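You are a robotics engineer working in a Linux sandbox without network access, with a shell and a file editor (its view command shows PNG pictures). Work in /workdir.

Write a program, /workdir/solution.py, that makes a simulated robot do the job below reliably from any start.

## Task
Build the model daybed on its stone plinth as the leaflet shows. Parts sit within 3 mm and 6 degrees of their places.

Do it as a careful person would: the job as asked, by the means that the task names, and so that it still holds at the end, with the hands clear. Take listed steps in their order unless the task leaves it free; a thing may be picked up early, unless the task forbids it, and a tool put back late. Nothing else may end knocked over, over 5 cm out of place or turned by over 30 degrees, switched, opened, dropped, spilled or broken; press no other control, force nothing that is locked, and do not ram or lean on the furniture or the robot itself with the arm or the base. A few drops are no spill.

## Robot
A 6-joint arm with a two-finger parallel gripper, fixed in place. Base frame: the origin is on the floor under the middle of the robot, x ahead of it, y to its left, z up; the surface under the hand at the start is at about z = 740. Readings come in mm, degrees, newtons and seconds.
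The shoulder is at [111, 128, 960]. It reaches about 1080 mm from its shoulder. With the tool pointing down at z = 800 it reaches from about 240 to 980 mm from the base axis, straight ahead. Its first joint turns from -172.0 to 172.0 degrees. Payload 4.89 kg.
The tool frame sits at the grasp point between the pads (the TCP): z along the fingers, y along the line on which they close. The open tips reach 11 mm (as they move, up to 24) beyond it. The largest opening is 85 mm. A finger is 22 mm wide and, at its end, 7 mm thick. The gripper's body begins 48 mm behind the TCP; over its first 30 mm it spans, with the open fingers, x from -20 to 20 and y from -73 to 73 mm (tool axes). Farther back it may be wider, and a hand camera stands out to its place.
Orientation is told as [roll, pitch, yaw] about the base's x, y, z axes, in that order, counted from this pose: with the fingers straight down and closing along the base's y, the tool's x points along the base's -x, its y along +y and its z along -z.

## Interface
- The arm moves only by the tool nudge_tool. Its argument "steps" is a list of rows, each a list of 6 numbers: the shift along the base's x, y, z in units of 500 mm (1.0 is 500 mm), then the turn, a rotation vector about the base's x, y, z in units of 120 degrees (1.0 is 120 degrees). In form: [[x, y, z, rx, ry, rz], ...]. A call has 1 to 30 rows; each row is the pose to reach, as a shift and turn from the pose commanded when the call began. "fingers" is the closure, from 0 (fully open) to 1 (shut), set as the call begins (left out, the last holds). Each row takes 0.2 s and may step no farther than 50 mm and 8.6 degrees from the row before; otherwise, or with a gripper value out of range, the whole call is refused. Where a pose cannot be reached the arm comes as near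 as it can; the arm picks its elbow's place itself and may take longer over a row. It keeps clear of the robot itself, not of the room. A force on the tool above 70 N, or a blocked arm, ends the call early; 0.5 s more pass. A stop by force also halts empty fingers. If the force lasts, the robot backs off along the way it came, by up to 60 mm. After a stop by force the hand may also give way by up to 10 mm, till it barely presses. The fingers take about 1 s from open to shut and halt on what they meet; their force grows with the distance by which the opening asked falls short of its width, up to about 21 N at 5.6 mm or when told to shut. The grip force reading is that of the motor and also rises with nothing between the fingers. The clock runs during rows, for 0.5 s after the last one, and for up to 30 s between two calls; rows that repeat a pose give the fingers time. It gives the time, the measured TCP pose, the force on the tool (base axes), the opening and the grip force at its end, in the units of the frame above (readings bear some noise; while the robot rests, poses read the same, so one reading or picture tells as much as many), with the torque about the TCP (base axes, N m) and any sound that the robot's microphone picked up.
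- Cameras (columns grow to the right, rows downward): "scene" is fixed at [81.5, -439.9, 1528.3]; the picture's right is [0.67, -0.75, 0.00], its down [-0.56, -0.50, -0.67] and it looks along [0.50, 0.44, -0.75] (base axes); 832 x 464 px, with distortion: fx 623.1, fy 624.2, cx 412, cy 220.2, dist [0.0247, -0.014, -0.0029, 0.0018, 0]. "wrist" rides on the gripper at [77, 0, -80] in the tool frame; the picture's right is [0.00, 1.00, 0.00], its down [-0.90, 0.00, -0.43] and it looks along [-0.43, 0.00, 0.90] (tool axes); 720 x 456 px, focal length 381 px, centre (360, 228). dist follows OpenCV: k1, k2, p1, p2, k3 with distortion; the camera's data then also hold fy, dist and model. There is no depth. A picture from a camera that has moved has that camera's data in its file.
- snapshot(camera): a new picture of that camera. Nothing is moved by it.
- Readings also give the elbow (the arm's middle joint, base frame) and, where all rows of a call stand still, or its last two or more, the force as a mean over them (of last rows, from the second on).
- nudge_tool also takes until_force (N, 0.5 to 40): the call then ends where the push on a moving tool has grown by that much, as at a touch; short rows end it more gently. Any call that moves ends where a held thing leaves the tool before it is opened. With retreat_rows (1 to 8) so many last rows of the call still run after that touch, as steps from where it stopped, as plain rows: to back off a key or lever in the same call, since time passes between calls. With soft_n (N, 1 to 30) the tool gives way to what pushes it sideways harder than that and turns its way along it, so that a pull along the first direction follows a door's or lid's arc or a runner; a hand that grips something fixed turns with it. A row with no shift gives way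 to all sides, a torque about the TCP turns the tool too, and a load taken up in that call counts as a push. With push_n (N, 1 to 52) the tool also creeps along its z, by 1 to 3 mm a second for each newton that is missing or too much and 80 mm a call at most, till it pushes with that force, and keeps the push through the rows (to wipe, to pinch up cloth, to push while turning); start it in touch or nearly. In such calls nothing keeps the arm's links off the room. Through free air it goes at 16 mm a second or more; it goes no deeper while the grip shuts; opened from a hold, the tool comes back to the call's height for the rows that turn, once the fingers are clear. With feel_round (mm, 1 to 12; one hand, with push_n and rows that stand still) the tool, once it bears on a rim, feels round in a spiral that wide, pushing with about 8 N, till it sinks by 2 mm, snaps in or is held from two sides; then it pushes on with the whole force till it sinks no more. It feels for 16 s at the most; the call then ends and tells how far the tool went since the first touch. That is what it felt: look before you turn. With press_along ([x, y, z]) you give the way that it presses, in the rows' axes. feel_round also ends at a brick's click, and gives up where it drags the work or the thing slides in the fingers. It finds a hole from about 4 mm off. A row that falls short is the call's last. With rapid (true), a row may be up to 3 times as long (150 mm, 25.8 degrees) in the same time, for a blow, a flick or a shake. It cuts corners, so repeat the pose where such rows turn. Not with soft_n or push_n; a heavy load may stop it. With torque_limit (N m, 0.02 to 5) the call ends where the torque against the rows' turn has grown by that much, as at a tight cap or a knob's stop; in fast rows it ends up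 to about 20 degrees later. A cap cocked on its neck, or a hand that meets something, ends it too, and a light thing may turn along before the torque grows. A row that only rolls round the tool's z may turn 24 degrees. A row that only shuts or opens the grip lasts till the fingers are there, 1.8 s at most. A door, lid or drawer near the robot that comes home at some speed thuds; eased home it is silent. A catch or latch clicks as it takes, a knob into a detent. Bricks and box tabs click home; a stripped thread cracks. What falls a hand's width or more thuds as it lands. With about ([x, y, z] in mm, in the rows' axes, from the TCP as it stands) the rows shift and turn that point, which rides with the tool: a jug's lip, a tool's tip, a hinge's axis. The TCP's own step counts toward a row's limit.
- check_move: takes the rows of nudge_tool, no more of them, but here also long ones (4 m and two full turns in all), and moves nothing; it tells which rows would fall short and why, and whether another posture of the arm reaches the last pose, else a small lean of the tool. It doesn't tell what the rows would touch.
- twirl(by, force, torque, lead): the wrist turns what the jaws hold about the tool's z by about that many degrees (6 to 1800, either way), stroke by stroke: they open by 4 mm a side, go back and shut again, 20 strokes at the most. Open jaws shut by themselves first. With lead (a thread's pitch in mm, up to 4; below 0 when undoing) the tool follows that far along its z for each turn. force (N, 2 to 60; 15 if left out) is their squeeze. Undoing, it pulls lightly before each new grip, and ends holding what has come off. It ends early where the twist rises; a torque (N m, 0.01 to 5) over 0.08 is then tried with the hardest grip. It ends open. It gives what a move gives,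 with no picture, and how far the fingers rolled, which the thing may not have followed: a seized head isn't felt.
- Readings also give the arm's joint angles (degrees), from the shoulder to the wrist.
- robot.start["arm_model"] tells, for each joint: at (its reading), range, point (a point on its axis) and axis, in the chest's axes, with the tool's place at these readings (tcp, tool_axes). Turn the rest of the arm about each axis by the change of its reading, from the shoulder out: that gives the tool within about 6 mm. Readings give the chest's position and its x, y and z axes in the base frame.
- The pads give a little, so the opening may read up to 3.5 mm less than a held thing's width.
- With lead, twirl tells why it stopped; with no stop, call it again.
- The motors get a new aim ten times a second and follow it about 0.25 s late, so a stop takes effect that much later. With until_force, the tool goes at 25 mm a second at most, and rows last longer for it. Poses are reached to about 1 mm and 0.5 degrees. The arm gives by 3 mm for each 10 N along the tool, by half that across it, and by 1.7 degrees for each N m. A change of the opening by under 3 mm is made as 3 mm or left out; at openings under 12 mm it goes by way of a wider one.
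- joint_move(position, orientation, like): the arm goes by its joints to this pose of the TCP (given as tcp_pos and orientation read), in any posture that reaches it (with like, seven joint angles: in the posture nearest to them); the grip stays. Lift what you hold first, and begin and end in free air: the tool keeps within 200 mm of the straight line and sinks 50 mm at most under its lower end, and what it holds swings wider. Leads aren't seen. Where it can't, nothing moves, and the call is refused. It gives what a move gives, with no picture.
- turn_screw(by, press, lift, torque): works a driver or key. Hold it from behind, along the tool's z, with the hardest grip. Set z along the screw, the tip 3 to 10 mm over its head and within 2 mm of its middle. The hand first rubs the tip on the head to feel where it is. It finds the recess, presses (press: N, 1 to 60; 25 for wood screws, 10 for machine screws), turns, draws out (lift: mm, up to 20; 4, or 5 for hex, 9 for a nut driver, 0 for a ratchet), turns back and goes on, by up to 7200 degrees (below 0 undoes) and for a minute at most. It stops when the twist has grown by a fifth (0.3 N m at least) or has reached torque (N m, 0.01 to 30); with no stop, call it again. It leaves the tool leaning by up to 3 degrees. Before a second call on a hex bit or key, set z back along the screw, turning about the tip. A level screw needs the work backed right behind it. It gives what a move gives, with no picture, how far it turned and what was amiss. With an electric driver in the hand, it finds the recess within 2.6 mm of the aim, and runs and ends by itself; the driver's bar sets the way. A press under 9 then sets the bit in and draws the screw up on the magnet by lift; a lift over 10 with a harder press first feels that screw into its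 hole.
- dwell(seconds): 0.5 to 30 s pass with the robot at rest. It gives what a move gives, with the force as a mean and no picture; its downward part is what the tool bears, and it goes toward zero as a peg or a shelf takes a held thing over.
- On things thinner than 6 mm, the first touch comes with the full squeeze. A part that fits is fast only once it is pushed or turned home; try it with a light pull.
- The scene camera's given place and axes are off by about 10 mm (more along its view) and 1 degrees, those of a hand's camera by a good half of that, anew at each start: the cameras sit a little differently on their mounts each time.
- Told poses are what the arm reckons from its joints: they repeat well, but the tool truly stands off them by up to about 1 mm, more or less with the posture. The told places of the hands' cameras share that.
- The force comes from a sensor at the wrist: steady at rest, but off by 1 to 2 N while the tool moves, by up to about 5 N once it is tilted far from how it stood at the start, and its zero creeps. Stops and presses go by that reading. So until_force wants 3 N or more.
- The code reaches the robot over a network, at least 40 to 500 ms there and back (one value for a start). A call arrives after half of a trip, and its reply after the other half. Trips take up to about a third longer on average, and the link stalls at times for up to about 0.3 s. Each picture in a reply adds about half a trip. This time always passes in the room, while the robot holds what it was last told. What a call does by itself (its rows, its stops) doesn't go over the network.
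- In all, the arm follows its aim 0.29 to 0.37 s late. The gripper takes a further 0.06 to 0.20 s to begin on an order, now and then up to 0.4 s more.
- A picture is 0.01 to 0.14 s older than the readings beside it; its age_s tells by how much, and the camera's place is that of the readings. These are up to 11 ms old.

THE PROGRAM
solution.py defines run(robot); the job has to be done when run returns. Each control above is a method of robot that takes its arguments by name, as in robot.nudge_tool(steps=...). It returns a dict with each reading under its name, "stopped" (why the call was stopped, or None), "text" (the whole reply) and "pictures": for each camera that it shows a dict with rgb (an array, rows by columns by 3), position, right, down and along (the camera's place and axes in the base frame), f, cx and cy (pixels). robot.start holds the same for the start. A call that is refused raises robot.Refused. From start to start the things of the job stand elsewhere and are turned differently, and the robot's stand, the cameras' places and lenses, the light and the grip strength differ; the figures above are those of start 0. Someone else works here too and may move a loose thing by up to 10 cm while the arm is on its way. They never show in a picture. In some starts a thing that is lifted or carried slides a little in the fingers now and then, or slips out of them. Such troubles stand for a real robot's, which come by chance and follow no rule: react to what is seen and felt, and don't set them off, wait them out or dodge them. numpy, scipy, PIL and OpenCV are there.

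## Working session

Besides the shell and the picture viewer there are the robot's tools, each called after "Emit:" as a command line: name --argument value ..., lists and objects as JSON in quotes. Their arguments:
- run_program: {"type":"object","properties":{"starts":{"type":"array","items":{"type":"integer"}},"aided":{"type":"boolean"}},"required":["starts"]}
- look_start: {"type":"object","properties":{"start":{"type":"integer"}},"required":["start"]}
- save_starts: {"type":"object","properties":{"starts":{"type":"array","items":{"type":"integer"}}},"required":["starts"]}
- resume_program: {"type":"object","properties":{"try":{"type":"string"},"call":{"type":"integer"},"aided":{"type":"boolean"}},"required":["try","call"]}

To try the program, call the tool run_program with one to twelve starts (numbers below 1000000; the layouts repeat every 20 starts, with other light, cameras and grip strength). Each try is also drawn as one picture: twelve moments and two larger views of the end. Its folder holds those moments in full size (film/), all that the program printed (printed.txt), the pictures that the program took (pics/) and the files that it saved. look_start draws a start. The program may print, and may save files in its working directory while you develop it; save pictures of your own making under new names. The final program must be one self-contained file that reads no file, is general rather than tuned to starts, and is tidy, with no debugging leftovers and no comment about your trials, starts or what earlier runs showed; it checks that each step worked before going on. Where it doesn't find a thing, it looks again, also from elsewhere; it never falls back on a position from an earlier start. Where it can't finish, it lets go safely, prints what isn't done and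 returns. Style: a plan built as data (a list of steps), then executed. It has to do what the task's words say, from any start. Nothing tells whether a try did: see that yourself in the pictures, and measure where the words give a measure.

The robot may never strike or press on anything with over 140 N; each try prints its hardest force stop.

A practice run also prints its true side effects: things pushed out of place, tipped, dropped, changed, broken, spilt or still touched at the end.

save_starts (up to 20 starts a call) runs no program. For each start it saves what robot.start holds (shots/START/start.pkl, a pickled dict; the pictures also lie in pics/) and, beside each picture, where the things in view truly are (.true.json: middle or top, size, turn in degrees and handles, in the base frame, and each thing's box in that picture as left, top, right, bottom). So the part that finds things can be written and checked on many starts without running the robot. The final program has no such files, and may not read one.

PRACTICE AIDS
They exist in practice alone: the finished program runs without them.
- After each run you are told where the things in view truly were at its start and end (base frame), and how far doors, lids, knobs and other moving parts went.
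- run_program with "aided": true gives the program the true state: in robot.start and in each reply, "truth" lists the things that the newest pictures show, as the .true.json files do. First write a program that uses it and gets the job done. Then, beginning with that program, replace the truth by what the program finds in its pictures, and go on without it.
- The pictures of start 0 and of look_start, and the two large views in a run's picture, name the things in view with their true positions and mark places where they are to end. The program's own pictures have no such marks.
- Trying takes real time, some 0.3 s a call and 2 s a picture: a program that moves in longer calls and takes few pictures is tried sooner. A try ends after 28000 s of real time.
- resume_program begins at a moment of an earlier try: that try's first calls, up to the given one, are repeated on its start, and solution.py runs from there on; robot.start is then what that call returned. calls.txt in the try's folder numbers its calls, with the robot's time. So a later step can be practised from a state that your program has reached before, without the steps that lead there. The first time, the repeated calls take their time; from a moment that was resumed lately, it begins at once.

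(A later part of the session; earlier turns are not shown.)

```bash
cd /workdir && cat src/f_find.py src/g_room.py
```

```text
# ---------------------------------------------------------------- finding things

SURE, LIKELY, FAINT = 0.7, 0.45, 0.25


class Grid:
    """Square cells over a patch of the table."""

    def __init__(self, low, high, cell):
        self.low, self.cell = np.array(low[:2], float), cell
        self.shape = tuple(np.ceil((np.array(high[:2]) - self.low) / cell).astype(int)[::-1] + 1)

    def cells(self, points):
        """Rows and columns of points; those outside go to the border."""
        return tuple(np.clip((points[..., i] - self.low[i]) / self.cell + 0.5, 0, self.shape[1 - i] - 1)
                     .astype(np.intp) for i in (1, 0))

    def points(self, rows, columns, z=TABLE):
        return np.stack(np.broadcast_arrays(self.low[0] + columns * self.cell,
                                            self.low[1] + rows * self.cell, z), axis=-1)

    def warp(self, view, image, z):
        """What a view shows at each cell, were it at this height."""
        T = inverse(view.place)
        K = np.array([[view.f, 0, view.centre[0]], [0, view.f, view.centre[1]], [0, 0, 1]])
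        H = K @ np.c_[T[:3, :2] * self.cell, carry(T, np.r_[self.low, z])]
        return cv2.warpPerspective(image, H, self.shape[::-1], flags=cv2.INTER_LINEAR | cv2.WARP_INVERSE_MAP)

    def relief(self, solids):
        """The height of the solids' tops in each cell."""
        heights = np.full(self.shape, TABLE, np.float32)
        for solid, T in solids:
            for piece in solid.pieces:
                corners = carry(T, piece.corners)
                (r0, r1), (c0, c1) = self.cells(np.array([corners.min(0), corners.max(0)]))
                normals = piece.normals @ T[:3, :3].T
                offsets = piece.offsets + normals @ T[:3, 3] + 0.4 * self.cell * np.hypot(*normals[:, :2].T)
                up = np.where(np.abs(normals[:, 2]) < 1e-4, 1e-4, normals[:, 2])
                z = (offsets - self.points(*np.mgrid[r0:r1 + 1, c0:c1 + 1], 0) @ normals.T) / up
                top = np.minimum(z[..., up > 0].min(-1), corners[:, 2].max())
                patch = heights[r0:r1 + 1, c0:c1 + 1]
                np.maximum(patch, np.where(top >= z[..., up < 0].max(-1), top, TABLE), out=patch)
        return heights


def around(centre, radius, cell):
    return Grid(centre[:2] - radius, centre[:2] + radius, cell)


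def disc(radius):
    """A round kernel; the radius is in cells."""
    n = int(radius)
    return (np.hypot(*np.mgrid[-n:n + 1, -n:n + 1]) <= radius + 0.3).astype(np.uint8)


def spot_plinth(view):
    """The pose of the largest patch of stone in a view, and whether it has the plinth's size."""
    grid = Grid((-200, -900), (1000, 700), 2.5)
    stone = grid.warp(view, view.colours[..., 2] * view.free, TABLE + 14) > 0.5
    stone = cv2.morphologyEx(stone.astype(np.uint8), cv2.MORPH_OPEN, np.ones((5, 5), np.uint8))
    count, labels, stats, _ = cv2.connectedComponentsWithStats(stone)
    found = []
    for label in range(1, count):
        points = grid.points(*np.nonzero(labels == label))[:, :2].astype(np.float32)
        (x, y), size, angle = cv2.minAreaRect(points)
        share = stats[label, cv2.CC_STAT_AREA] * grid.cell ** 2 / (260 * 140)
        if share > 0.15 and max(size) < 310 and min(size) < 190 and 250 < np.hypot(x, y) < 950:
            whole = abs(max(size) - 262) < 22 and abs(min(size) - 142) < 18
            found.append((share, pose((x, y, TABLE), turn(Z, angle + 90 * (size[1] > size[0]))), whole))
    return max(found, key=lambda f: f[0])[1:] if found else (None, False)


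class Hull:
    """Where a set of views shows red or yellow that no known thing accounts for."""

    def __init__(self, views, known):
        self.views = views
        self.images = [np.dstack([v.colours[..., :2], v.free]) * v.free[..., None] for v in views]
        for solid, T in known:
            self.explain(solid, T)

    def explain(self, solid, T):
        for view, image in zip(self.views, self.images):
            view.blot(image, solid.pieces, T, 2)

    def slice(self, grid, z, fewest=2):
        """Red and yellow at a height: near 1 where all views agree."""
        total = sum(grid.warp(view, image, z) for view, image in zip(self.views, self.images))
        return (total[..., :2] / np.maximum(total[..., 2:], fewest - 0.1)) ** 3


def outline_kernels(solid, R, cell):
    """For each colour, a kernel that answers to the solid's outline as seen from above."""
    grid = around(np.zeros(2), cell * np.ceil((solid.radius + 10) / cell), cell / 2)
    T = resting(solid, R, (0, 0))
    channels = CHANNEL[solid.colours]
    masks = {c: grid.relief([(Solid([p for p, k in zip(solid.pieces, channels) if k == c]), T)]) > TABLE + 1
             for c in set(channels)}
    whole = np.any(list(masks.values()), axis=0).astype(np.uint8)
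    ring = cv2.dilate(whole, disc(7 / grid.cell)) - cv2.dilate(whole, disc(1.5 / grid.cell))
    return {c: np.float32(mask / whole.sum() - 0.7 * ring / ring.sum()) for c, mask in masks.items()}


def guesses(kind, hull, grid, allowed):
    """Rough poses of a kind's parts, the likeliest first, grouped by the place that they account for."""
    solid, peaks = kind.solid, []
    for R in kind.rests:
        z = TABLE + min(0.7 * np.ptp(solid.corners @ R[2]), 30)
        colours = np.maximum(hull.slice(grid, z), hull.slice(grid, z + 9)) * allowed[..., None]
        kernels = outline_kernels(solid, R, grid.cell)
        size = len(next(iter(kernels.values())))
        reach = np.hypot(*np.ptp(solid.corners @ R[:2].T, axis=0)) / 2
        yaws = np.linspace(0, 180, int(np.pi * reach / 5) + 1, endpoint=False)
        best, best_yaw = np.zeros(grid.shape, np.float32), np.zeros(grid.shape)
        for yaw in yaws:
            M = cv2.getRotationMatrix2D((size // 2,) * 2, -yaw, 1)
            score = 0
            for channel, kernel in kernels.items():
                kernel = cv2.blur(cv2.warpAffine(kernel, M, (size, size)), (2, 2))[::2, ::2] * 4
                score = score + cv2.filter2D(colours[..., channel], -1, kernel, borderType=cv2.BORDER_CONSTANT)
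            best_yaw[score > best] = yaw
            best = np.maximum(best, score)
        for row, column in np.argwhere((best > 0.25) & (best >= cv2.dilate(best, disc(4)))):
            peaks.append((best[row, column], grid.points(row, column), best_yaw[row, column], R))
    groups = []
    for score, place, yaw, R in sorted(peaks, key=lambda peak: -peak[0]):
        group = next((g for g in groups if np.linalg.norm(g[1] - place) < 18), None)
        if group is None:
            groups.append(group := (score, place, []))
        for T in (resting(solid, turn(Z, yaw + flip) @ R, place) for flip in (0, 180)):
            if score > 0.6 * group[0] and not any(same_pose(kind, T, other, 14, 12) for other in group[2]):
                group[2].append(T)
    return [poses for _, _, poses in groups]


def same_pose(kind, A, B, distance, angle):
    middle = pose(kind.solid.middle)
    return any(np.all(np.less(apart(A @ middle, twin @ middle), (distance, angle))) for twin in kind.twins(B))


def best_views(solid, T, views, count=5):
    """Views that show a solid well, from directions as different as may be."""
    points = carry(T, solid.corners)
    middle = carry(T, solid.middle)
    rated = []
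    for view in views:
        sight = view.place[:3, 3] - middle
        shown = view.shows(view.project(points)[0]).mean()
        if shown > 0.3:
            rated.append((shown ** 2 / np.linalg.norm(sight), unit(sight), view))
    chosen = []
    while rated and len(chosen) < count:
        chosen.append(max(rated, key=lambda r: r[0] * min([0.6] + [np.linalg.norm(r[1] - c[1]) for c in chosen])))
        rated = [r for r in rated if r is not chosen[-1]]
    return [view for _, _, view in chosen]


def near_by(solid, T, solids, reach=50):
    """Those of the solids that come near one."""
    points = carry(T, solid.skin(10.0))
    return [(other, place) for other, place in solids
            if other.distance(carry(inverse(place), points)).min() < reach]


def overlaps(solid, T, solids):
    """Would much of a solid be inside others?"""
    points = np.mgrid[tuple(map(slice, solid.low + 1.5, solid.high, [3] * 3))].reshape(3, -1).T
    points = carry(T, points[solid.distance(points) < 0])
    return sum((other.distance(carry(inverse(place), points)) < -1).mean() for other, place in solids) > 0.2


def pin_down(kind, poses, views, solids, thorough=False):
    """The best of some rough poses after fitting, and its likeness. Its tilt is kept if that will do."""
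    group, tilting = alone(kind.solid), 0.15 if kind.soft else 0.04
    views, others = best_views(kind.solid, poses[0], views), near_by(kind.solid, poses[0], solids)
    if len(views) < 2:
        return poses[0], 0.0

    def rated(T, prior, reaches, handicap=0.0):
        T = fit(group, T, views, prior, reaches, others)
        return T, likeness(group, T, views, others) - handicap

    kept = sorted((rated(T, UNTILTED, COARSE) for T in poses), key=lambda pair: -pair[1])
    tried = [rated(kept[0][0], UNTILTED, (2, 2))]
    tried += [rated(poses[0], FREE, FINE, tilting)]
    if tried[0][1] > 0.12:
        tried += [rated(T, FREE, (8, 6) + FINE, tilting) for T, _ in kept[:3]]
    best = max(tried, key=lambda pair: pair[1])
    if thorough and 0.25 < best[1] < SURE:
        middle, lengthwise = pose(kind.solid.middle), np.eye(3)[np.argmax(kind.solid.high - kind.solid.low)]
        starts = [(T @ pose(by * lengthwise), UNTILTED, 0.0) for T, _ in kept[:4] for by in both(9)]
        best = max(best, *(rated(T, prior, COARSE + FINE, cost) for T, prior, cost in starts), key=lambda pair: pair[1])
        for axis, angle in itertools.product(np.eye(3), both(22)):
            if best[1] < SURE:
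                T = best[0] @ middle @ pose(R=turn(axis, angle)) @ inverse(middle)
                best = max(best, rated(T, FREE, COARSE + FINE, tilting), key=lambda pair: pair[1])
    return best


def search(kind, count, hull, grid, allowed, solids):
    """Up to so many parts of a kind, as poses with their likeness."""
    found, groups = [], guesses(kind, hull, grid, allowed)[:count + 3]
    for poses in groups:
        found.append(pin_down(kind, poses, hull.views, solids))
        if DEBUG: print('   ', kind.name, len(poses), carry(found[-1][0], kind.solid.middle).round(), round(slope(found[-1][0][:3, 2])), round(found[-1][1], 2))  #DBG
        if sum(score > SURE for _, score in found) >= count:
            break
    if sum(score > 0.6 for _, score in found) < count:
        for index in sorted(range(len(found)), key=lambda i: -found[i][1])[:count + 1]:
            if found[index][1] < 0.6:
                found[index] = pin_down(kind, [found[index][0], *groups[index]], hull.views, solids, True)
                if DEBUG: print('     thorough', carry(found[index][0], kind.solid.middle).round(), round(slope(found[index][0][:3, 2])), round(found[index][1], 2))  #DBG
    chosen = []
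    for T, score in sorted(found, key=lambda pair: -pair[1]):
        taken = [(kind.solid, other) for other, _ in chosen] + [s for s in solids if s[0].colours[0] != PLAIN]
        if score > LIKELY and not overlaps(kind.solid, T, taken):
            chosen.append((T, score))
    return chosen[:count]


def stray_edges(views, known, grid, heights):
    """By direction, height and cell: how clearly (0 to 255) the views show an edge that is no known thing's."""
    fine = Grid(grid.low, grid.low + (np.array(grid.shape[::-1]) - 1) * grid.cell, grid.cell / 2)
    field = np.zeros((8, len(heights), *grid.shape), np.float32)
    for view in views:
        free, edges = view.free.astype(np.float32), group_edges(known, np.eye(4), view, (), 0.0)
        for uv, normal in zip(edges.uv, edges.normal) if edges else ():
            run = 2 * np.array([-normal[1], normal[0]])
            cv2.line(free, *(np.round(8 * (uv + s * run)).astype(int) for s in (-1, 1)), 0, 3, shift=3)
        for level, z in enumerate(heights):
            image = fine.warp(view, view.smooth, z)
            gx, gy = (cv2.Sobel(image, -1, *order, scale=0.25) for order in ((1, 0), (0, 1)))
            cosine, sine, power = ((a * b).sum(2) for a, b in ((gx - gy, gx + gy), (2 * gx, gy), (gx, gx)))
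            power += (gy * gy).sum(2) + 1e-3
            clear = ramp(np.sqrt(power) / (np.linalg.norm(image, axis=2) + 40), 0.04, 0.14) * fine.warp(view, free, z)
            for k in range(8):
                along_it = ramp(-(cosine * np.cos(k * np.pi / 4) + sine * np.sin(k * np.pi / 4)) / power, 0.65, 0.9)
                field[k, level] += cv2.dilate(np.float32(clear * along_it), np.ones((2, 2)))[::2, ::2]
    return (field * 255 / len(views)).astype(np.uint8)


def upper_edges(solid, R, count=48):
    """Points, told from its middle, and directions of those edges of a solid so turned that show from above."""
    points, tangents, rounded, _ = solid.edge_samples()
    shown = sum(~solid.hits(points, (1000 * Z + 250 * heading(a)) @ R).any(0) for a in range(45, 360, 90))
    index = np.flatnonzero((shown >= 3) & ~rounded & (np.abs(tangents @ R[2]) < 0.7))
    index = index[np.linspace(0, len(index) - 1, count).astype(int)]
    return (points[index] - solid.middle) @ R.T, tangents[index] @ R.T


def comb(kind, views, known, plinth):
    """The likeliest pose of a part that has fallen on the model, where only its edges tell, and its likeness."""
    solid, corners, cells = kind.solid, carry(plinth, PLINTH.corners), np.array([4.0, 2.0, 2.0])
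    margin = np.ceil(np.array([20, solid.radius, solid.radius]) / cells).astype(int)
    grid = Grid(corners.min(0) - solid.radius - 10, corners.max(0) + solid.radius + 10, cells[1])
    top = max(carry(T, other.corners)[:, 2].max() for other, T in known)
    heights = np.arange(TABLE, top + 45, cells[0])
    field, peaks = stray_edges(views, known, grid, heights), []
    for rest, tip in itertools.product(kind.rests, (0, -10, 10)):
        R = turn(Y, tip) @ rest
        points, tangents = upper_edges(solid, R)
        for yaw in np.linspace(0, 360, int(np.pi * solid.radius / 2), endpoint=False):
            S = turn(Z, yaw)
            firsts = margin + np.clip(np.round((points @ S.T)[:, ::-1] / cells).astype(int), -margin, margin)
            score = np.zeros(field.shape[1:] - 2 * margin, np.uint16)
            for k, first in zip(np.round(bearing(S @ tangents.T) / 22.5).astype(int) % 8, firsts):
                score += field[k][tuple(map(slice, first, first + score.shape))]
            level, row, column = np.unravel_index(score.argmax(), score.shape) + margin
            T = pose(grid.points(row, column, heights[level]), S @ R) @ pose(-solid.middle)
            peaks.append((score.max() / len(points) / 255, T))
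    tried = []
    for score, T in sorted(peaks, key=lambda peak: -peak[0]):
        if len(tried) < 12 and not any(same_pose(kind, T, other, 5, 6) for other, _, _ in tried):
            fitted = fit(alone(solid), T, views, FREE, (5, 4) + FINE, known)
            sunk = overlaps(solid, fitted, known)
            tried.append((T, fitted, 0.0 if sunk else (score + likeness(alone(solid), fitted, views, known)) / 2))
            if DEBUG: print('     comb', round(score, 2), carry(T, solid.middle).round(), round(bearing(T[:3, 0])), round(slope(T[:3, 2])), round(tried[-1][2], 2))  #DBG
    return max(tried, key=lambda row: row[2])[1:]


def locate_bench(views, centre):
    """The bench's pose, by a rail that stands in its holder; None if no holders bear one out."""
    hull, grid = Hull(views, []), around(centre, 520, 3.0)
    everywhere, group = np.ones(grid.shape, bool), [(solid, np.eye(4)) for solid in HOLDERS]
    best = 0.35, None
    for name, places in RACKED.items():
        kind = KINDS[name]
        for T, _ in search(replace(kind, rests=kind.rests[:1]), kind.count + 1, hull, grid, everywhere, []):
            for place, flip in itertools.product(places, (0, 180)):
                bench = pose((*T[:2, 3], TABLE + place[2, 3]), turn(Z, bearing(T[:3, 0]) + flip)) @ inverse(place)
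                if (centre - bench[:3, 3]) @ bench[:3, 1] < -100:
                    bench = fit(group, bench, views, SLIDING, (5,) + FINE)
                    best = max(best, (likeness(group, bench, views), bench), key=lambda pair: pair[0])
                    if DEBUG: print('bench', name, bench[:3, 3].round(), round(likeness(group, bench, views), 2))  #DBG
        if best[0] > SURE:
            break
    return best[1]


def find_leaflets(views, bench):
    """The leaflets at the back of the bench, by their pale lower edges."""
    corners = carry(bench, BENCH)
    grid = Grid(corners.min(0) - 200, corners.max(0) + 200, 3.0)
    seen = sum(grid.warp(v, np.dstack([v.colours[..., 3] * v.free, v.free]), TABLE + 2) for v in views)
    pale = (seen[..., 0] + 0.05) / (seen[..., 1] + 0.1)
    edge, side = np.linspace(-204, 204, 24), np.linspace(6, 60, 8)
    inner, outer = (np.array([(x, -5 * s, 0) for x in edge]
                             + [(k * (210 + 6 * s), y, 0) for k in (-1, 1) for y in side]) for s in (-1, 1))
    found = []
    for xs in (np.arange(-200, 200, 4), np.arange(600, 850, 4)):
        places = carry(bench, np.array([(x, y, 0) for x in xs for y in np.arange(-20, 120, 4)]))
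        rated = []
        for yaw in range(-20, 21, 2):
            R = bench[:3, :3] @ turn(Z, yaw)
            score = (pale[grid.cells(places[:, None] + inner @ R.T)]
                     - pale[grid.cells(places[:, None] + outer @ R.T)]).mean(1)
            rated.append((score.max(), pose(places[score.argmax()], R)))
        score, T = max(rated, key=lambda pair: pair[0])
        if DEBUG: print('leaflet', round(score, 2), carry(inverse(bench), T[:3, 3]).round(), round(bearing((inverse(bench) @ T)[:3, 0])))  #DBG
        if score > 0.12:
            found.append((LEAFLET, T))
    return found


DEBUG = False  #DBG
# ---------------------------------------------------------------- the room

@dataclass(eq=False)
class Thing:
    """A part of the kit, where it is believed to be, and the step that has built it in."""
    kind: Kind
    pose: np.ndarray
    built: object = None

    @property
    def placed(self):
        return self.kind.solid, self.pose

    @property
    def middle(self):
        return carry(self.pose, self.kind.solid.middle)


class Relief:
    """The heights of what stands on a patch of the table."""

    def __init__(self, grid, solids):
        self.grid, self.layers = grid, {0: grid.relief(solids)}

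    def layer(self, margin):
        if margin not in self.layers:
            self.layers[margin] = cv2.dilate(self.layers[0], disc(margin / self.grid.cell))
        return self.layers[margin]

    def over(self, points, margin):
        """How high points are over all that stands within a margin of them."""
        return points[..., 2] - self.layer(margin)[self.grid.cells(points)]

    def headroom(self, poses, points, margin):
        """The least such height, for a body of points at each of some poses."""
        poses = np.asarray(poses, np.float32)
        return self.over(points @ poses[:, :3, :3].transpose(0, 2, 1) + poses[:, None, :3, 3], margin).min(1)

    def tightness(self, T, points):
        """The cost of bringing a body straight down to a pose; infinite if it would touch."""
        world = carry(T, points)
        return next((cost for margin, cost in ((6, 0), (3, 0.4), (1.2, 1.2))
                     if self.over(world, margin).min() > 1.0), np.inf)


class Room:
    """What is known of the bench and all that stands on it."""

    def __init__(self, plinth):
        self.plinth, self.bench = plinth, None
        self.holders, self.clutter, self.things = [], [], []

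    def solids(self, *without):
        return ([(PLINTH, self.plinth)] * (self.plinth is not None) + self.holders + self.clutter
                + [thing.placed for thing in self.things if thing not in without])

    def loose(self, kind=None):
        return [thing for thing in self.things if not thing.built and kind in (None, thing.kind)]

    def missing(self, kind):
        return kind.count - sum(thing.kind is kind for thing in self.things)

    def open_steps(self, plan):
        return [step for step in plan if not any(thing.built is step for thing in self.things)]

    def seat_of(self, step):
        """Where a step's part belongs; for one that goes into the seat frame, by where that has come to lie."""
        frames = [t for t in self.things if t.built and t.built is not step and t.kind.solid is FRAME and step.depth]
        return (frames[0].pose @ inverse(frames[0].built.seat) if frames else self.plinth) @ step.seat

    def in_place(self, step, T, tolerance=2.0):
        seat = step.kind.nearest(self.seat_of(step), T)
        return same_pose(step.kind, T, seat, tolerance, 8) and abs(step_between(seat, T)[5]) < np.radians(2 * tolerance)

    def settled(self, kind, T):
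        """A pose that all but stands in a holder or rests on the table, brought to that height."""
        for place in RACKED.get(kind.name, ()):
            if same_pose(kind, T, self.bench @ place, 6, 3):
                return pose((*T[:2, 3], TABLE + place[2, 3]), turn(Z, bearing(T[:3, 0])))
        gap = carry(T, kind.solid.corners)[:, 2].min() - TABLE
        return shifted(T, -gap * Z) if gap < 1.6 and np.abs(T[2, :3]).max() > 0.999 else T

    def on_plinth(self, thing):
        return bool(near_by(*thing.placed, [(PLINTH_SPACE, self.plinth)], 3))

    def least_likeness(self, thing):
        """Less will do for a soft part, and on the model, where a part is seen against its own colour."""
        return FAINT if thing.kind.soft or self.on_plinth(thing) else LIKELY

    def move_model(self, plinth):
        for thing in self.things:
            if thing.built:
                thing.pose = plinth @ inverse(self.plinth) @ thing.pose
        self.plinth = plinth

    def chart(self, *without):
        return Relief(Grid((-300, -1200), (1300, 900), 4.0), self.solids(*without))

    def close_up(self, point, *without):
        return Relief(around(point, 270, 1.0), self.solids(*without))

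    def on_bench(self, points):
        local = carry(inverse(self.bench), points)
        return ((local >= BENCH.min(0)) & (local <= BENCH.max(0)))[..., :2].all(-1)

    def free_spots(self, thing, count=4):
        """Roomy places on the table, well within reach, to set a thing down."""
        chart = self.chart(thing)
        points = chart.grid.points(*np.indices(chart.grid.shape))
        free = (chart.layer(0) < TABLE + 1) & self.on_bench(points)
        room = np.minimum(ndimage.distance_transform_edt(free) * chart.grid.cell, thing.kind.solid.radius + 70)
        reach = np.hypot(points[..., 0], points[..., 1])
        merit = room - np.abs(reach - 620) / 12 - np.linalg.norm(points - thing.middle, axis=2) / 60
        merit[(reach < 380) | (reach > 880) | (room < thing.kind.solid.radius + 8)] = -np.inf
        spots = []
        while len(spots) < count and np.isfinite(merit.max()):
            spots.append(points.reshape(-1, 3)[merit.argmax()])
            merit[np.linalg.norm(points - spots[-1], axis=2) < 70] = -np.inf
        return spots


def route(arm, chart, goal, body, hub):
    """Poses that take a body up, across and down to the goal, as clear of everything as may be."""
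    start, best = arm.aim, (np.inf, None)

    def raised(T, height, inward):
        return shifted(T, max(height - T[2, 3], 0) * Z + inward * unit((hub - T[:3, 3]) * (1, 1, 0)))

    def rise(T, via):
        """Straight up for the first bit, so that the hand is free before it moves aside."""
        return [T, shifted(T, min(via[2, 3] - T[2, 3], 30) * Z), via]

    low = min(start[2, 3], goal[2, 3])
    options = itertools.product(low + np.array([0, 40, 80, 130, 190, 260, 340]), *[(0, 70, 160)] * 2)
    for height, out, back in sorted(options, key=lambda o: o[0] + o[1] + o[2]):
        cost = (height - low + out + back) / 100
        if cost >= best[0]:
            break
        up, down = rise(start, raised(start, height, out)), rise(goal, raised(goal, height, back))[::-1]
        if not arm.kin.reaches(np.array(up[1:] + down), chart, 0).all():
            continue
        up, down = ([T for a, b in zip(leg, leg[1:]) if apart(a, b)[0] > 1 for T in straight(a, b)]
                    for leg in (up, down))
        first, last = raised(start, height, out), raised(goal, height, back)
        path = up + up[-1:] + arm.swing(first, last) + [last] * bool(down) + down
        poses = np.array(path)
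        if arm.kin.reaches(poses, chart, 0).all():
            cost += 0.6 * (chart.headroom(poses, body, 16) < 16).sum()
            if cost < best[0] and chart.headroom(poses, body, 0).min() > 2:
                best = cost, path
    return best[1]
```

```bash
cd /workdir && cat src/h_grip.py src/i_plan.py src/j_eyes.py
```

```text
# ---------------------------------------------------------------- choosing a grip

HOVER = 60.0
STEEPEST = 62.0
GIVE = 0.3


@dataclass(eq=False)
class Grip:
    """The tool's pose in the frame of the part that it holds."""
    tool: np.ndarray
    width: float
    cost: float


@dataclass
class Move:
    """A thing, the grip to take it by and the pose to leave it in; it is let go `drop` above that."""
    cost: float
    thing: Thing
    grip: Grip
    goal: np.ndarray
    take_gap: float
    leave_gap: float
    drop: float


@functools.cache
def grips_of(kind, rough):
    """The grips, rough or not, in which the pads get a fair hold of a part."""
    solid, grips = kind.solid, []
    centre = solid.skin(3.0).mean(0)
    for pinch in [pinch for pinch in kind.pinches if pinch.rough == rough]:
        axes = turn(X, pinch.roll).T
        closing, (other, up) = axes[pinch.axis], np.delete(axes, pinch.axis, axis=0)
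        width = np.ptp(pinch.faces)
        pads = np.array([(x, y, tip_reach(width) - z) for y in both(width / 2 - 1.3)
                         for x in np.arange(-10, 11, 2.0) for z in np.arange(0.5, 30)])
        fingers = Solid(finger_pieces(round(width + 3))).skin(2.5)
        for lean, side in itertools.product(range(-180, 180, 10), (0, 180)):
            R = turn(closing, lean) @ np.array([np.cross(up, closing), closing, -up]).T @ turn(Z, side)
            for spot, height in itertools.product(pinch.spots, pinch.heights):
                tool = pose(np.mean(pinch.faces) * closing + spot * other + height * up - tip_reach(width) * R[:, 2], R)
                touching = solid.distance(carry(tool, pads)) < 0
                area = touching.reshape(2, -1).sum(1).min()
                if area >= 7 and solid.distance(carry(tool, fingers)).min() > 0.8:
                    lever = np.linalg.norm(np.cross(carry(tool, pads[touching]).mean(0) - centre, closing))
                    facing = 0.004 * spot * (other @ R[:, 0])
                    grips.append(Grip(tool, width, pinch.cost + 12 / area + lever / 100 - facing))
    return grips


def way_out(tool):
    """The way nearest to straight up in which the open jaws can leave a part; also for a stack of poses."""
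    closing = tool[..., :3, 1]
    return unit(Z - closing * closing[..., 2:])


def reach_cost(kin, chart, tools, fine=False):
    """The cost of having the tool at these poses and over them; infinite where the arm can't.

    Upright tools with level jaws cost least. For `fine` work the camera has to look down from above.
    """
    tilt = np.degrees(np.arccos(np.clip(-tools[:, 2, 2], -1, 1)))
    allowed = (tilt < 36) & (tools[:, 2, 0] > -0.35) if fine else tilt < STEEPEST
    for rise in (0, HOVER + 15):
        lifted = tools.copy()
        lifted[:, :3, 3] += rise * way_out(tools)
        allowed &= kin.reaches(lifted, chart)
    q = kin.solve(lifted)[0]
    cost = ((tilt / 35) ** 2 + tilt / 50 + np.abs(tools[:, 2, 1])
            + ramp(-q[:, 2], -35, -12) + 0.4 * ramp(np.abs(q[:, 5]), 120, 169))
    return np.where(allowed, cost, np.inf)


def jaw_room(relief, solid, T, grip, spares):
    """The cheapest opening at which the hand can come down on a part or leave it: (cost, opening)."""
    tool = T @ grip.tool
    way = way_out(tool)
    passed = [shifted(tool, rise * way) for rise in ((0,) if way[2] > 0.995 else (0, 12, 30, HOVER))]
    shut = relief.tightness(tool, hand_skin(round(grip.width)))
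    best = np.inf, None
    for spare, cost in spares:
        gap = min(round(grip.width + spare), 85)
        if shut + cost < best[0]:
            cost += max(shut, *(relief.tightness(P, hand_skin(gap)) for P in passed))
            hand = carry(grip.tool, hand_skin(gap, 4.0))
            hand = hand[np.linalg.norm(hand - solid.middle, axis=1) < solid.radius + 45]
            if cost < best[0] and all(solid.distance(hand + rise * way @ T[:3, :3]).min() > 0.8
                                      for rise in (0, 6, 14, 26, 40)):
                best = cost, gap
    return best


TAKING, LEAVING = ((18, 0), (12, 0.15), (7, 0.5)), ((12, 0), (6, 0.2))


def plan_move(kin, room, thing, goals, drops=(0,), without=(), limit=np.inf, rough=False):
    """The best way to bring a thing to one of some poses, or None. Things in `without` count as gone."""
    solid, grips = thing.kind.solid, grips_of(thing.kind, False) + (grips_of(thing.kind, True) if rough else [])
    tools, chart = np.array([grip.tool for grip in grips]), room.chart(thing, *without)
    costs = reach_cost(kin, chart, thing.pose @ tools) + [grip.cost for grip in grips]
    usable = np.flatnonzero(np.isfinite(costs))
    if not len(usable) or not len(goals):
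        return None
    costs = costs[usable, None] + np.array([reach_cost(kin, chart, goal @ tools[usable], not rough)
                                            for goal in goals]).T

    @functools.cache
    def relief(x, y):
        return room.close_up(np.array([x, y]), thing, *without)

    @functools.cache
    def taking(grip):
        return jaw_room(relief(*thing.middle[:2]), solid, thing.pose, grip, TAKING)

    best = None
    for index in np.argsort(costs, axis=None):
        row, column = np.unravel_index(index, costs.shape)
        grip, goal = grips[usable[row]], goals[column]
        if costs[row, column] >= limit:
            break
        take_cost, take_gap = taking(grip)
        for drop in drops:
            cost = costs[row, column] + take_cost + 0.4 * drop
            if cost < limit:
                there = relief(*np.round(carry(goal, solid.middle)[:2], -1))
                leave_cost, leave_gap = jaw_room(there, solid, shifted(goal, drop * Z), grip, LEAVING)
                if cost + leave_cost < limit:
                    limit = cost + leave_cost
                    best = Move(limit, thing, grip, goal, take_gap, leave_gap, drop)
    return best


def plan_parking(kin, room, thing, without=()):
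    """A way to put a thing on a perch or a free spot, if may be so that it can be got further from there."""
    kind, spots = thing.kind, room.free_spots(thing)
    step = thing.built or next(step for step in room.open_steps(PLAN) if step.kind is kind)
    seats, gone = kind.twins(room.seat_of(step)), [thing, *without, *filter(room.on_plinth, room.loose())]
    others = [solid for solid in room.solids(thing, *without) if solid[0] not in HOLDERS]
    drops = (0, 5, 10, 15) if kind.perches else (0,)
    better = [T for T, rest in (room.bench @ np.array(perch) for perch in kind.perches)
              if not near_by(kind.solid, T, others, 10)
              and plan_move(kin, room, Thing(kind, rest), seats, step.drops, gone)]
    move, fallback = plan_move(kin, room, thing, better, drops, without, rough=True), None
    if move:
        return move
    for R in kind.parks:
        stage = goals = [resting(kind.solid, turn(Z, yaw) @ R, spot) for spot in spots for yaw in range(0, 360, 30)]
        while move := plan_move(kin, room, thing, goals, drops, without, rough=True):
            parked, fallback = Thing(kind, move.goal), fallback or move
            if (plan_move(kin, room, parked, seats, step.drops, gone)
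                    or plan_move(kin, room, parked, better, drops, gone, rough=True)):
                return move
            goals = [T for T in goals if apart(T, move.goal)[1] > 1]
        better += stage
    return fallback


def plan_shove(kin, room, thing):
    """Tool poses between which the open finger tips push a flat thing sideways into the clear."""
    solid, relief, chart = thing.kind.solid, room.close_up(thing.middle, thing), room.chart(thing)
    hand, best = hand_skin(70), (np.inf, None)
    if solid.high[2] > 16 or slope(thing.pose[:3, 2]) > 5:
        return None
    for side, lean, camera, length in itertools.product((-1, 1), (0, 15, 25, 35, 45), (0, 180), (20, 30, 45)):
        way = unit(side * thing.pose[:3, 1] * (1, 1, 0))
        R = turn(np.cross(Z, way), lean) @ turn(Z, bearing(way) + camera) @ DOWN
        points = hand @ R.T
        points[:, 2] += (height := 2.5 - points[:, 2].min())
        front = (points[points[:, 2] < solid.high[2]] @ way).max()
        start = pose(thing.middle * (1, 1, 0) + (TABLE + height) * Z - (solid.high[1] + front + 3) * way, R)
        swept = [shifted(start, way * (length + 3) * t) for t in (0, 0.5, 1)]
        there = shifted(thing.pose, length * way)
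        cost = (reach_cost(kin, chart, np.array(swept)).max() + max(relief.tightness(T, hand) for T in swept)
                + relief.tightness(shifted(there, 2 * Z), solid.skin(4.0)))
        if cost < np.inf:
            cost += min(grip.cost + jaw_room(relief, solid, there, grip, TAKING)[0]
                        for grip in grips_of(thing.kind, False) if grip.tool[2, 2] < -0.999)
            if cost - length / 200 < best[0]:
                best = cost - length / 200, (swept[0], swept[-1], there)
    return best[1]


# ---------------------------------------------------------------- the plan

@dataclass(eq=False)
class Step:
    """One part to put in. Its place is in the plinth's frame, with y toward the daybed's back.

    It slides in over its last `depth` mm. Where the fingers can't follow it all the way, it is let
    go from one of the heights in `drops` and then pressed home. A `firm` part has no play. It counts
    as in if it comes to bear less than `slack` above its place. A pad is `tucked` in end first, and
    may then be slid `aside` along y till it meets the frame.
    """
    name: str
    place: tuple
    yaw: float = 0.0
    depth: float = 0.0
    drops: tuple = (0.0,)
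    firm: bool = False
    slack: float = 4.5
    tucked: bool = False
    aside: float = 0.0

    @property
    def kind(self):
        return KINDS[self.name]

    @property
    def seat(self):
        return pose(self.place, turn(Z, self.yaw))


# The aprons are set outward on their pins, so that they clear one another's shoulders.
PLAN = [
    *(Step('leg', (x, y, 6), depth=10, firm=True) for x, y in PINS),
    *(Step('short apron', (x, 0, 34), yaw=90, depth=21, firm=True) for x in both(PIN_X + 0.4)),
    *(Step('long apron', (0, y, 34), depth=17, firm=True, slack=2.5) for y in both(PIN_Y + 0.6)),
    Step('seat frame', (0, 0, 56), depth=11, firm=True, slack=2.5),
    Step('yellow pad', (0, -19.3, 64), depth=4, slack=1.5, tucked=True, aside=-2.0),
    Step('red pad', (0, 18.6, 64), depth=12, drops=(5.8,), slack=1.5, tucked=True),
    *(Step('bolster', (x, 0, 76), yaw=90, slack=9) for x in both(86)),
    Step('low table', (0, 0, 76), yaw=90, slack=9),
    *(Step('cushion', (x, 0, 76), slack=9) for x in both(50)),
    Step('backrest', (0, 47, 58), depth=10, firm=True, slack=6),
    *(Step('armrest', (x, -5, 58), yaw=90, depth=10, drops=(0, 5.5), firm=True, slack=3) for x in both(106)),
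]

# Looks at the plinth that calibrate the camera: turn from its bearing, elevation, distance.
CALIBRATION = [(-100, 65, 270), (-60, 85, 250), (0, 50, 290), (20, 88, 240), (90, 60, 270), (120, 85, 250)]
# Places on the bench to look at in a survey, with the elevation to look from.
SURVEY = ([(x, -370, 85) for x in range(-330, 331, 165)] + [(x, -220, 85) for x in range(330, -331, -165)]
          + [(-330, 60, 75)] + [(x, -70, 85) for x in range(-330, 331, 165)] + [(330, 60, 75)])


# ---------------------------------------------------------------- doing the job

TRIES = 16
UNSEEN = Solid([box((-300, 1300), (-1200, 900), (TABLE, TABLE + 70), colour=PLAIN)]), np.eye(4)


class Moved(Trouble):
    """Something near a point, perhaps a built part that is now suspect, is not where it was believed to be."""

    def __init__(self, text, point, suspect=None):
        super().__init__(text)
        self.point, self.suspect = point, suspect


class Eyes:
    """Takes the hand to where it can see, and keeps the room up to date."""

    def __init__(self, arm):
        self.arm, self.room, self.surveys = arm, Room(None), 0
        self.room.clutter = [UNSEEN]

    def travel(self, goal, opening=None, load=None):
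        """Goes over to a pose. The load is a held thing and its pose in the tool frame."""
        if not self.try_travel(goal, opening, load):
            raise Trouble('there is no clear way')

    def try_travel(self, goal, opening, load=None):
        arm, room = self.arm, self.room
        body = [hand_skin(round(gap), 6.0) for gap in (arm.gap, arm.gap if opening is None else opening)]
        if load:
            body.append(carry(load[1], load[0].kind.solid.skin(6.0)))
        chart, body = room.chart(*(load or ())[:1]), np.vstack(body).astype(np.float32)
        hub = 520 * heading(bearing((goal if room.plinth is None else room.plinth)[:3, 3]))
        path = route(arm, chart, goal, body, hub)
        if path is None:
            return False
        if not arm.follow(path + [goal], opening):
            log('  !travel', step_between(goal, arm.pose), arm.force, arm.reply['text'][:300])  #DBG
            raise Trouble('the arm was stopped on its way')
        arm.aim = arm.pose
        return True

    def look_at(self, point, distance, azimuth, elevation):
        """A view of a point, from about that direction; None if the hand can't get there."""
        arm, chart = self.arm, self.room.chart()
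        outward = bearing(point)
        for farther, lower, swing in itertools.product((0, 50, 110), (0, 8, 16, 26), (0, 0.5, 1)):
            T = aimed(point, distance + farther, azimuth + swing * wrapped(outward - azimuth), elevation - lower)
            if (arm.kin.reaches(T[None], chart)[0] and chart.headroom([T], hand_skin(85, 6.0), 16)[0] > 16
                    and self.try_travel(T, 85)):
                return arm.look()
        return None

    def look_round(self, point, distance, directions):
        views = [self.look_at(point, distance, bearing(point) + turned, elevation) for turned, elevation in directions]
        return [view for view in views if view]

    def spot_plinth_from(self, lookouts):
        """The plinth's rough pose, from the first of some lookouts that shows it whole."""
        for point in lookouts:
            for distance in (450, 380, 420):
                view = self.look_at(point, distance, bearing(point), 82)
                plinth, whole = spot_plinth(view) if view else (None, False)
                if plinth is None:
                    break
                point = plinth[:3, 3]
                if whole and distance != 450:
                    return plinth, view
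        raise Trouble('the plinth is not to be seen')

    def find_plinth(self):
        """Finds the plinth where the scene camera is aimed, and calibrates the hand camera on it."""
        scene = self.arm.robot.start['pictures']['scene']
        aim = scene['position'] + scene['along'] * (TABLE - scene['position'][2]) / scene['along'][2]
        aim = aim - 80 * heading(bearing(aim))
        plinth, view = self.spot_plinth_from([turn(Z, swing) @ aim for swing in (0, -20, 10, -40)])
        top = plinth[:3, 3] + 16 * Z
        views = [view] + [self.look_at(top, distance, bearing(top) + turned, elevation)
                          for turned, elevation, distance in CALIBRATION]
        self.arm.camera.seat = np.eye(4)
        plinth, misfit = calibrate(self.arm.camera, [v for v in views if v], plinth, (20, 14, 10, 8, 4, 3, 2, 2))
        log('plinth', plinth[:3, 3], bearing(plinth[:3, 0]), 'misfit', misfit, 'seat', self.arm.camera.seat[:3, 3])  #DBG
        if misfit > 0.6:
            raise Trouble('the pictures of the plinth disagree')
        self.room.plinth = pose(plinth[:3, 3], turn(Z, bearing(plinth[:3, 0])))

    def find_bench(self):
        """Finds the bench's holders by the rails that stand in them."""
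        room, views = self.room, []
        centre = room.plinth[:3, 3]
        for swings, ahead in (((-40, 0, 30), 230), ((-75, -20, 15), 160)):
            for swing in swings:
                azimuth = bearing(centre) + swing
                views.append(self.look_at(centre + ahead * heading(azimuth), 400, azimuth, 64))
            views = [view for view in views if view]
            room.bench = locate_bench(views, centre)
            if room.bench is not None:
                break
        else:
            raise Trouble('the holders are not to be seen')
        room.holders = [(solid, room.bench) for solid in HOLDERS]
        room.clutter = [UNSEEN, (WALLS, room.bench), (OTHER_KIT, room.bench), (LEAFLET, room.bench @ pose((0, 40, 0)))]
        if room.plinth[:3, 1] @ room.bench[:3, 1] < 0:
            room.plinth = room.plinth @ pose(R=turn(Z, 180))

    def survey(self):
        """Looks over the whole bench for the loose parts, each time from other angles."""
        room = self.room
        turned, lower = ((0, 0), (35, 12), (-35, 12))[self.surveys % 3]
        self.surveys += 1
        azimuth = bearing(room.bench[:3, 1]) + turned
        views = [self.look_at(carry(room.bench, np.array([x, y, 0])), 380, azimuth, elevation - lower)
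                 for x, y, elevation in SURVEY]
        views = [view for view in views if view]
        group = [(solid, np.eye(4)) for solid in HOLDERS]
        room.bench = fit(group, room.bench, views, SLIDING, FINE)
        room.holders = [(solid, room.bench) for solid in HOLDERS]
        leaflets = find_leaflets(views, room.bench) or [c for c in room.clutter if c[0] is LEAFLET]
        room.clutter = [(WALLS, room.bench), (OTHER_KIT, room.bench), *leaflets]
        corners = carry(room.bench, BENCH)
        self.take_stock(views, Grid(corners.min(0), corners.max(0), 3.0))

    def look_again(self, point, suspect=None):
        """Looks closely round a point where things may not be as believed."""
        room = self.room
        point = np.array([*point[:2], min(around(point, 20, 4.0).relief(room.solids()).mean() + 10, TABLE + 80)])
        views = self.look_round(point, 300, ((-70, 76), (0, 86), (70, 76), (0, 58)))
        if np.linalg.norm(point - room.plinth[:3, 3]) < 170:
            self.sight_model(views)
        self.take_stock(views, around(point, 210, 3.0), suspect)

    def hunt(self, kind):
        """Looks farther afield while a part of a kind is missing."""
        if self.room.missing(kind):
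            self.look_again(self.room.plinth[:3, 3])
        if self.room.missing(kind):
            self.survey()

    def check(self, thing, views, tolerance):
        """Corrects by some views what is believed of a thing. It takes good grounds to count a built one as loose."""
        room, kind = self.room, thing.kind
        solids = near_by(*thing.placed, room.solids(thing))
        T, score = pin_down(kind, kind.flips(thing.pose), views, solids, thorough=not thing.built)
        log('  check', kind.name, thing.middle, step_between(thing.pose, T) * (1, 1, 1, 57, 57, 57), score)  #DBG
        if thing.built:
            seat = kind.nearest(room.seat_of(thing.built), thing.pose)
            seated = likeness(alone(kind.solid), seat, best_views(kind.solid, seat, views), solids)
            log('    seated', seated, step_between(seat, T) * (1, 1, 1, 57, 57, 57))  #DBG
            if room.in_place(thing.built, T, tolerance) and score > FAINT:
                thing.pose = T if score > SURE else thing.pose
                return
            if seated > max(score - 0.12, FAINT):
                return
            thing.built = None
        thing.pose = room.settled(kind, T)
        if score < room.least_likeness(thing):
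            room.things.remove(thing)

    def take_stock(self, views, grid, suspect=None):
        """Checks the movable things in a patch against views, the built ones last, and looks for missing ones."""
        room = self.room
        points = grid.points(*np.indices(grid.shape))
        built = [thing for thing in room.things if thing.built and (thing is suspect or not thing.built.depth)]
        for things in (room.loose(), built):
            count = len(room.things)
            for thing in things:
                inside = ((thing.middle > points[0, 0]) & (thing.middle < points[-1, -1]))[:2].all()
                if inside and len(best_views(*thing.placed, views)) >= 3:
                    self.check(thing, views, 2.0 if thing is suspect else 3.2)
            if things is not built or len(room.things) < count:
                self.find_missing(views, grid)
        log('  missing', [kind.name for kind in KINDS.values() if room.missing(kind)])  #DBG

    def find_missing(self, views, grid):
        """Searches a patch of the table by colour, and then the model by edges."""
        room = self.room
        hull = Hull(views, [thing.placed for thing in room.things] + [(OTHER_KIT, room.bench)])
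        allowed = grid.relief(room.clutter) < TABLE + 5
        for kind in filter(room.missing, KINDS.values()):
            for T, score in search(kind, room.missing(kind), hull, grid, allowed, room.solids()):
                room.things.append(Thing(kind, room.settled(kind, T)))
                hull.explain(kind.solid, T)
                log('  found', kind.name, room.things[-1].middle, round(bearing(T[:3, 0])), 'tilt', round(slope(T[:3, 2])), score)  #DBG
        views = best_views(PLINTH, room.plinth, views, 4)
        for kind in filter(room.missing, KINDS.values()) if len(views) > 2 else ():
            known = [(PLINTH, room.plinth)] + [thing.placed for thing in room.things if room.on_plinth(thing)]
            T, score = comb(kind, views, known, room.plinth)
            log('  combed', kind.name, carry(T, kind.solid.middle), round(bearing(T[:3, 0])), 'tilt', round(slope(T[:3, 2])), score)  #DBG
            if score > 0.48:
                room.things.append(Thing(kind, T))

    def sight_model(self, views, held=None, reaches=()):
        """Brings the plinth, with all that is built on it, to where the views show it."""
        room = self.room
        firm = [thing for thing in room.things if thing.built and thing.built.firm]
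        group = alone(PLINTH) + [(thing.kind.solid, inverse(room.plinth) @ thing.pose) for thing in firm]
        others = near_by(PLINTH, room.plinth, [t.placed for t in room.things if t not in firm and t is not held], 70)
        others += [held.placed] if held else []
        T, score = refit(group, [fit(group, room.plinth, views, SLIDING, reaches, others)], views, SLIDING, others)
        log('    model', step_between(room.plinth, T)[:3], apart(room.plinth, T)[1], score)  #DBG
        if score < 0.3:
            return False
        room.move_model(T)
        return True

    def find_model(self):
        """Finds the plinth anew, after it was moved."""
        room = self.room
        centre = room.plinth[:3, 3]
        views = self.look_round(centre, 380, ((-40, 80), (40, 80)))
        if not self.sight_model(views):
            plinth, _ = self.spot_plinth_from([centre, turn(Z, -15) @ centre])
            room.move_model(min((plinth, plinth @ pose(R=turn(Z, 180))), key=lambda T: apart(T, room.plinth)[1]))
            views = self.look_round(plinth[:3, 3], 300, ((-40, 80), (40, 80)))
            if not self.sight_model(views, reaches=(20, 14, 10)):
                raise Trouble('the plinth is not to be seen')
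```

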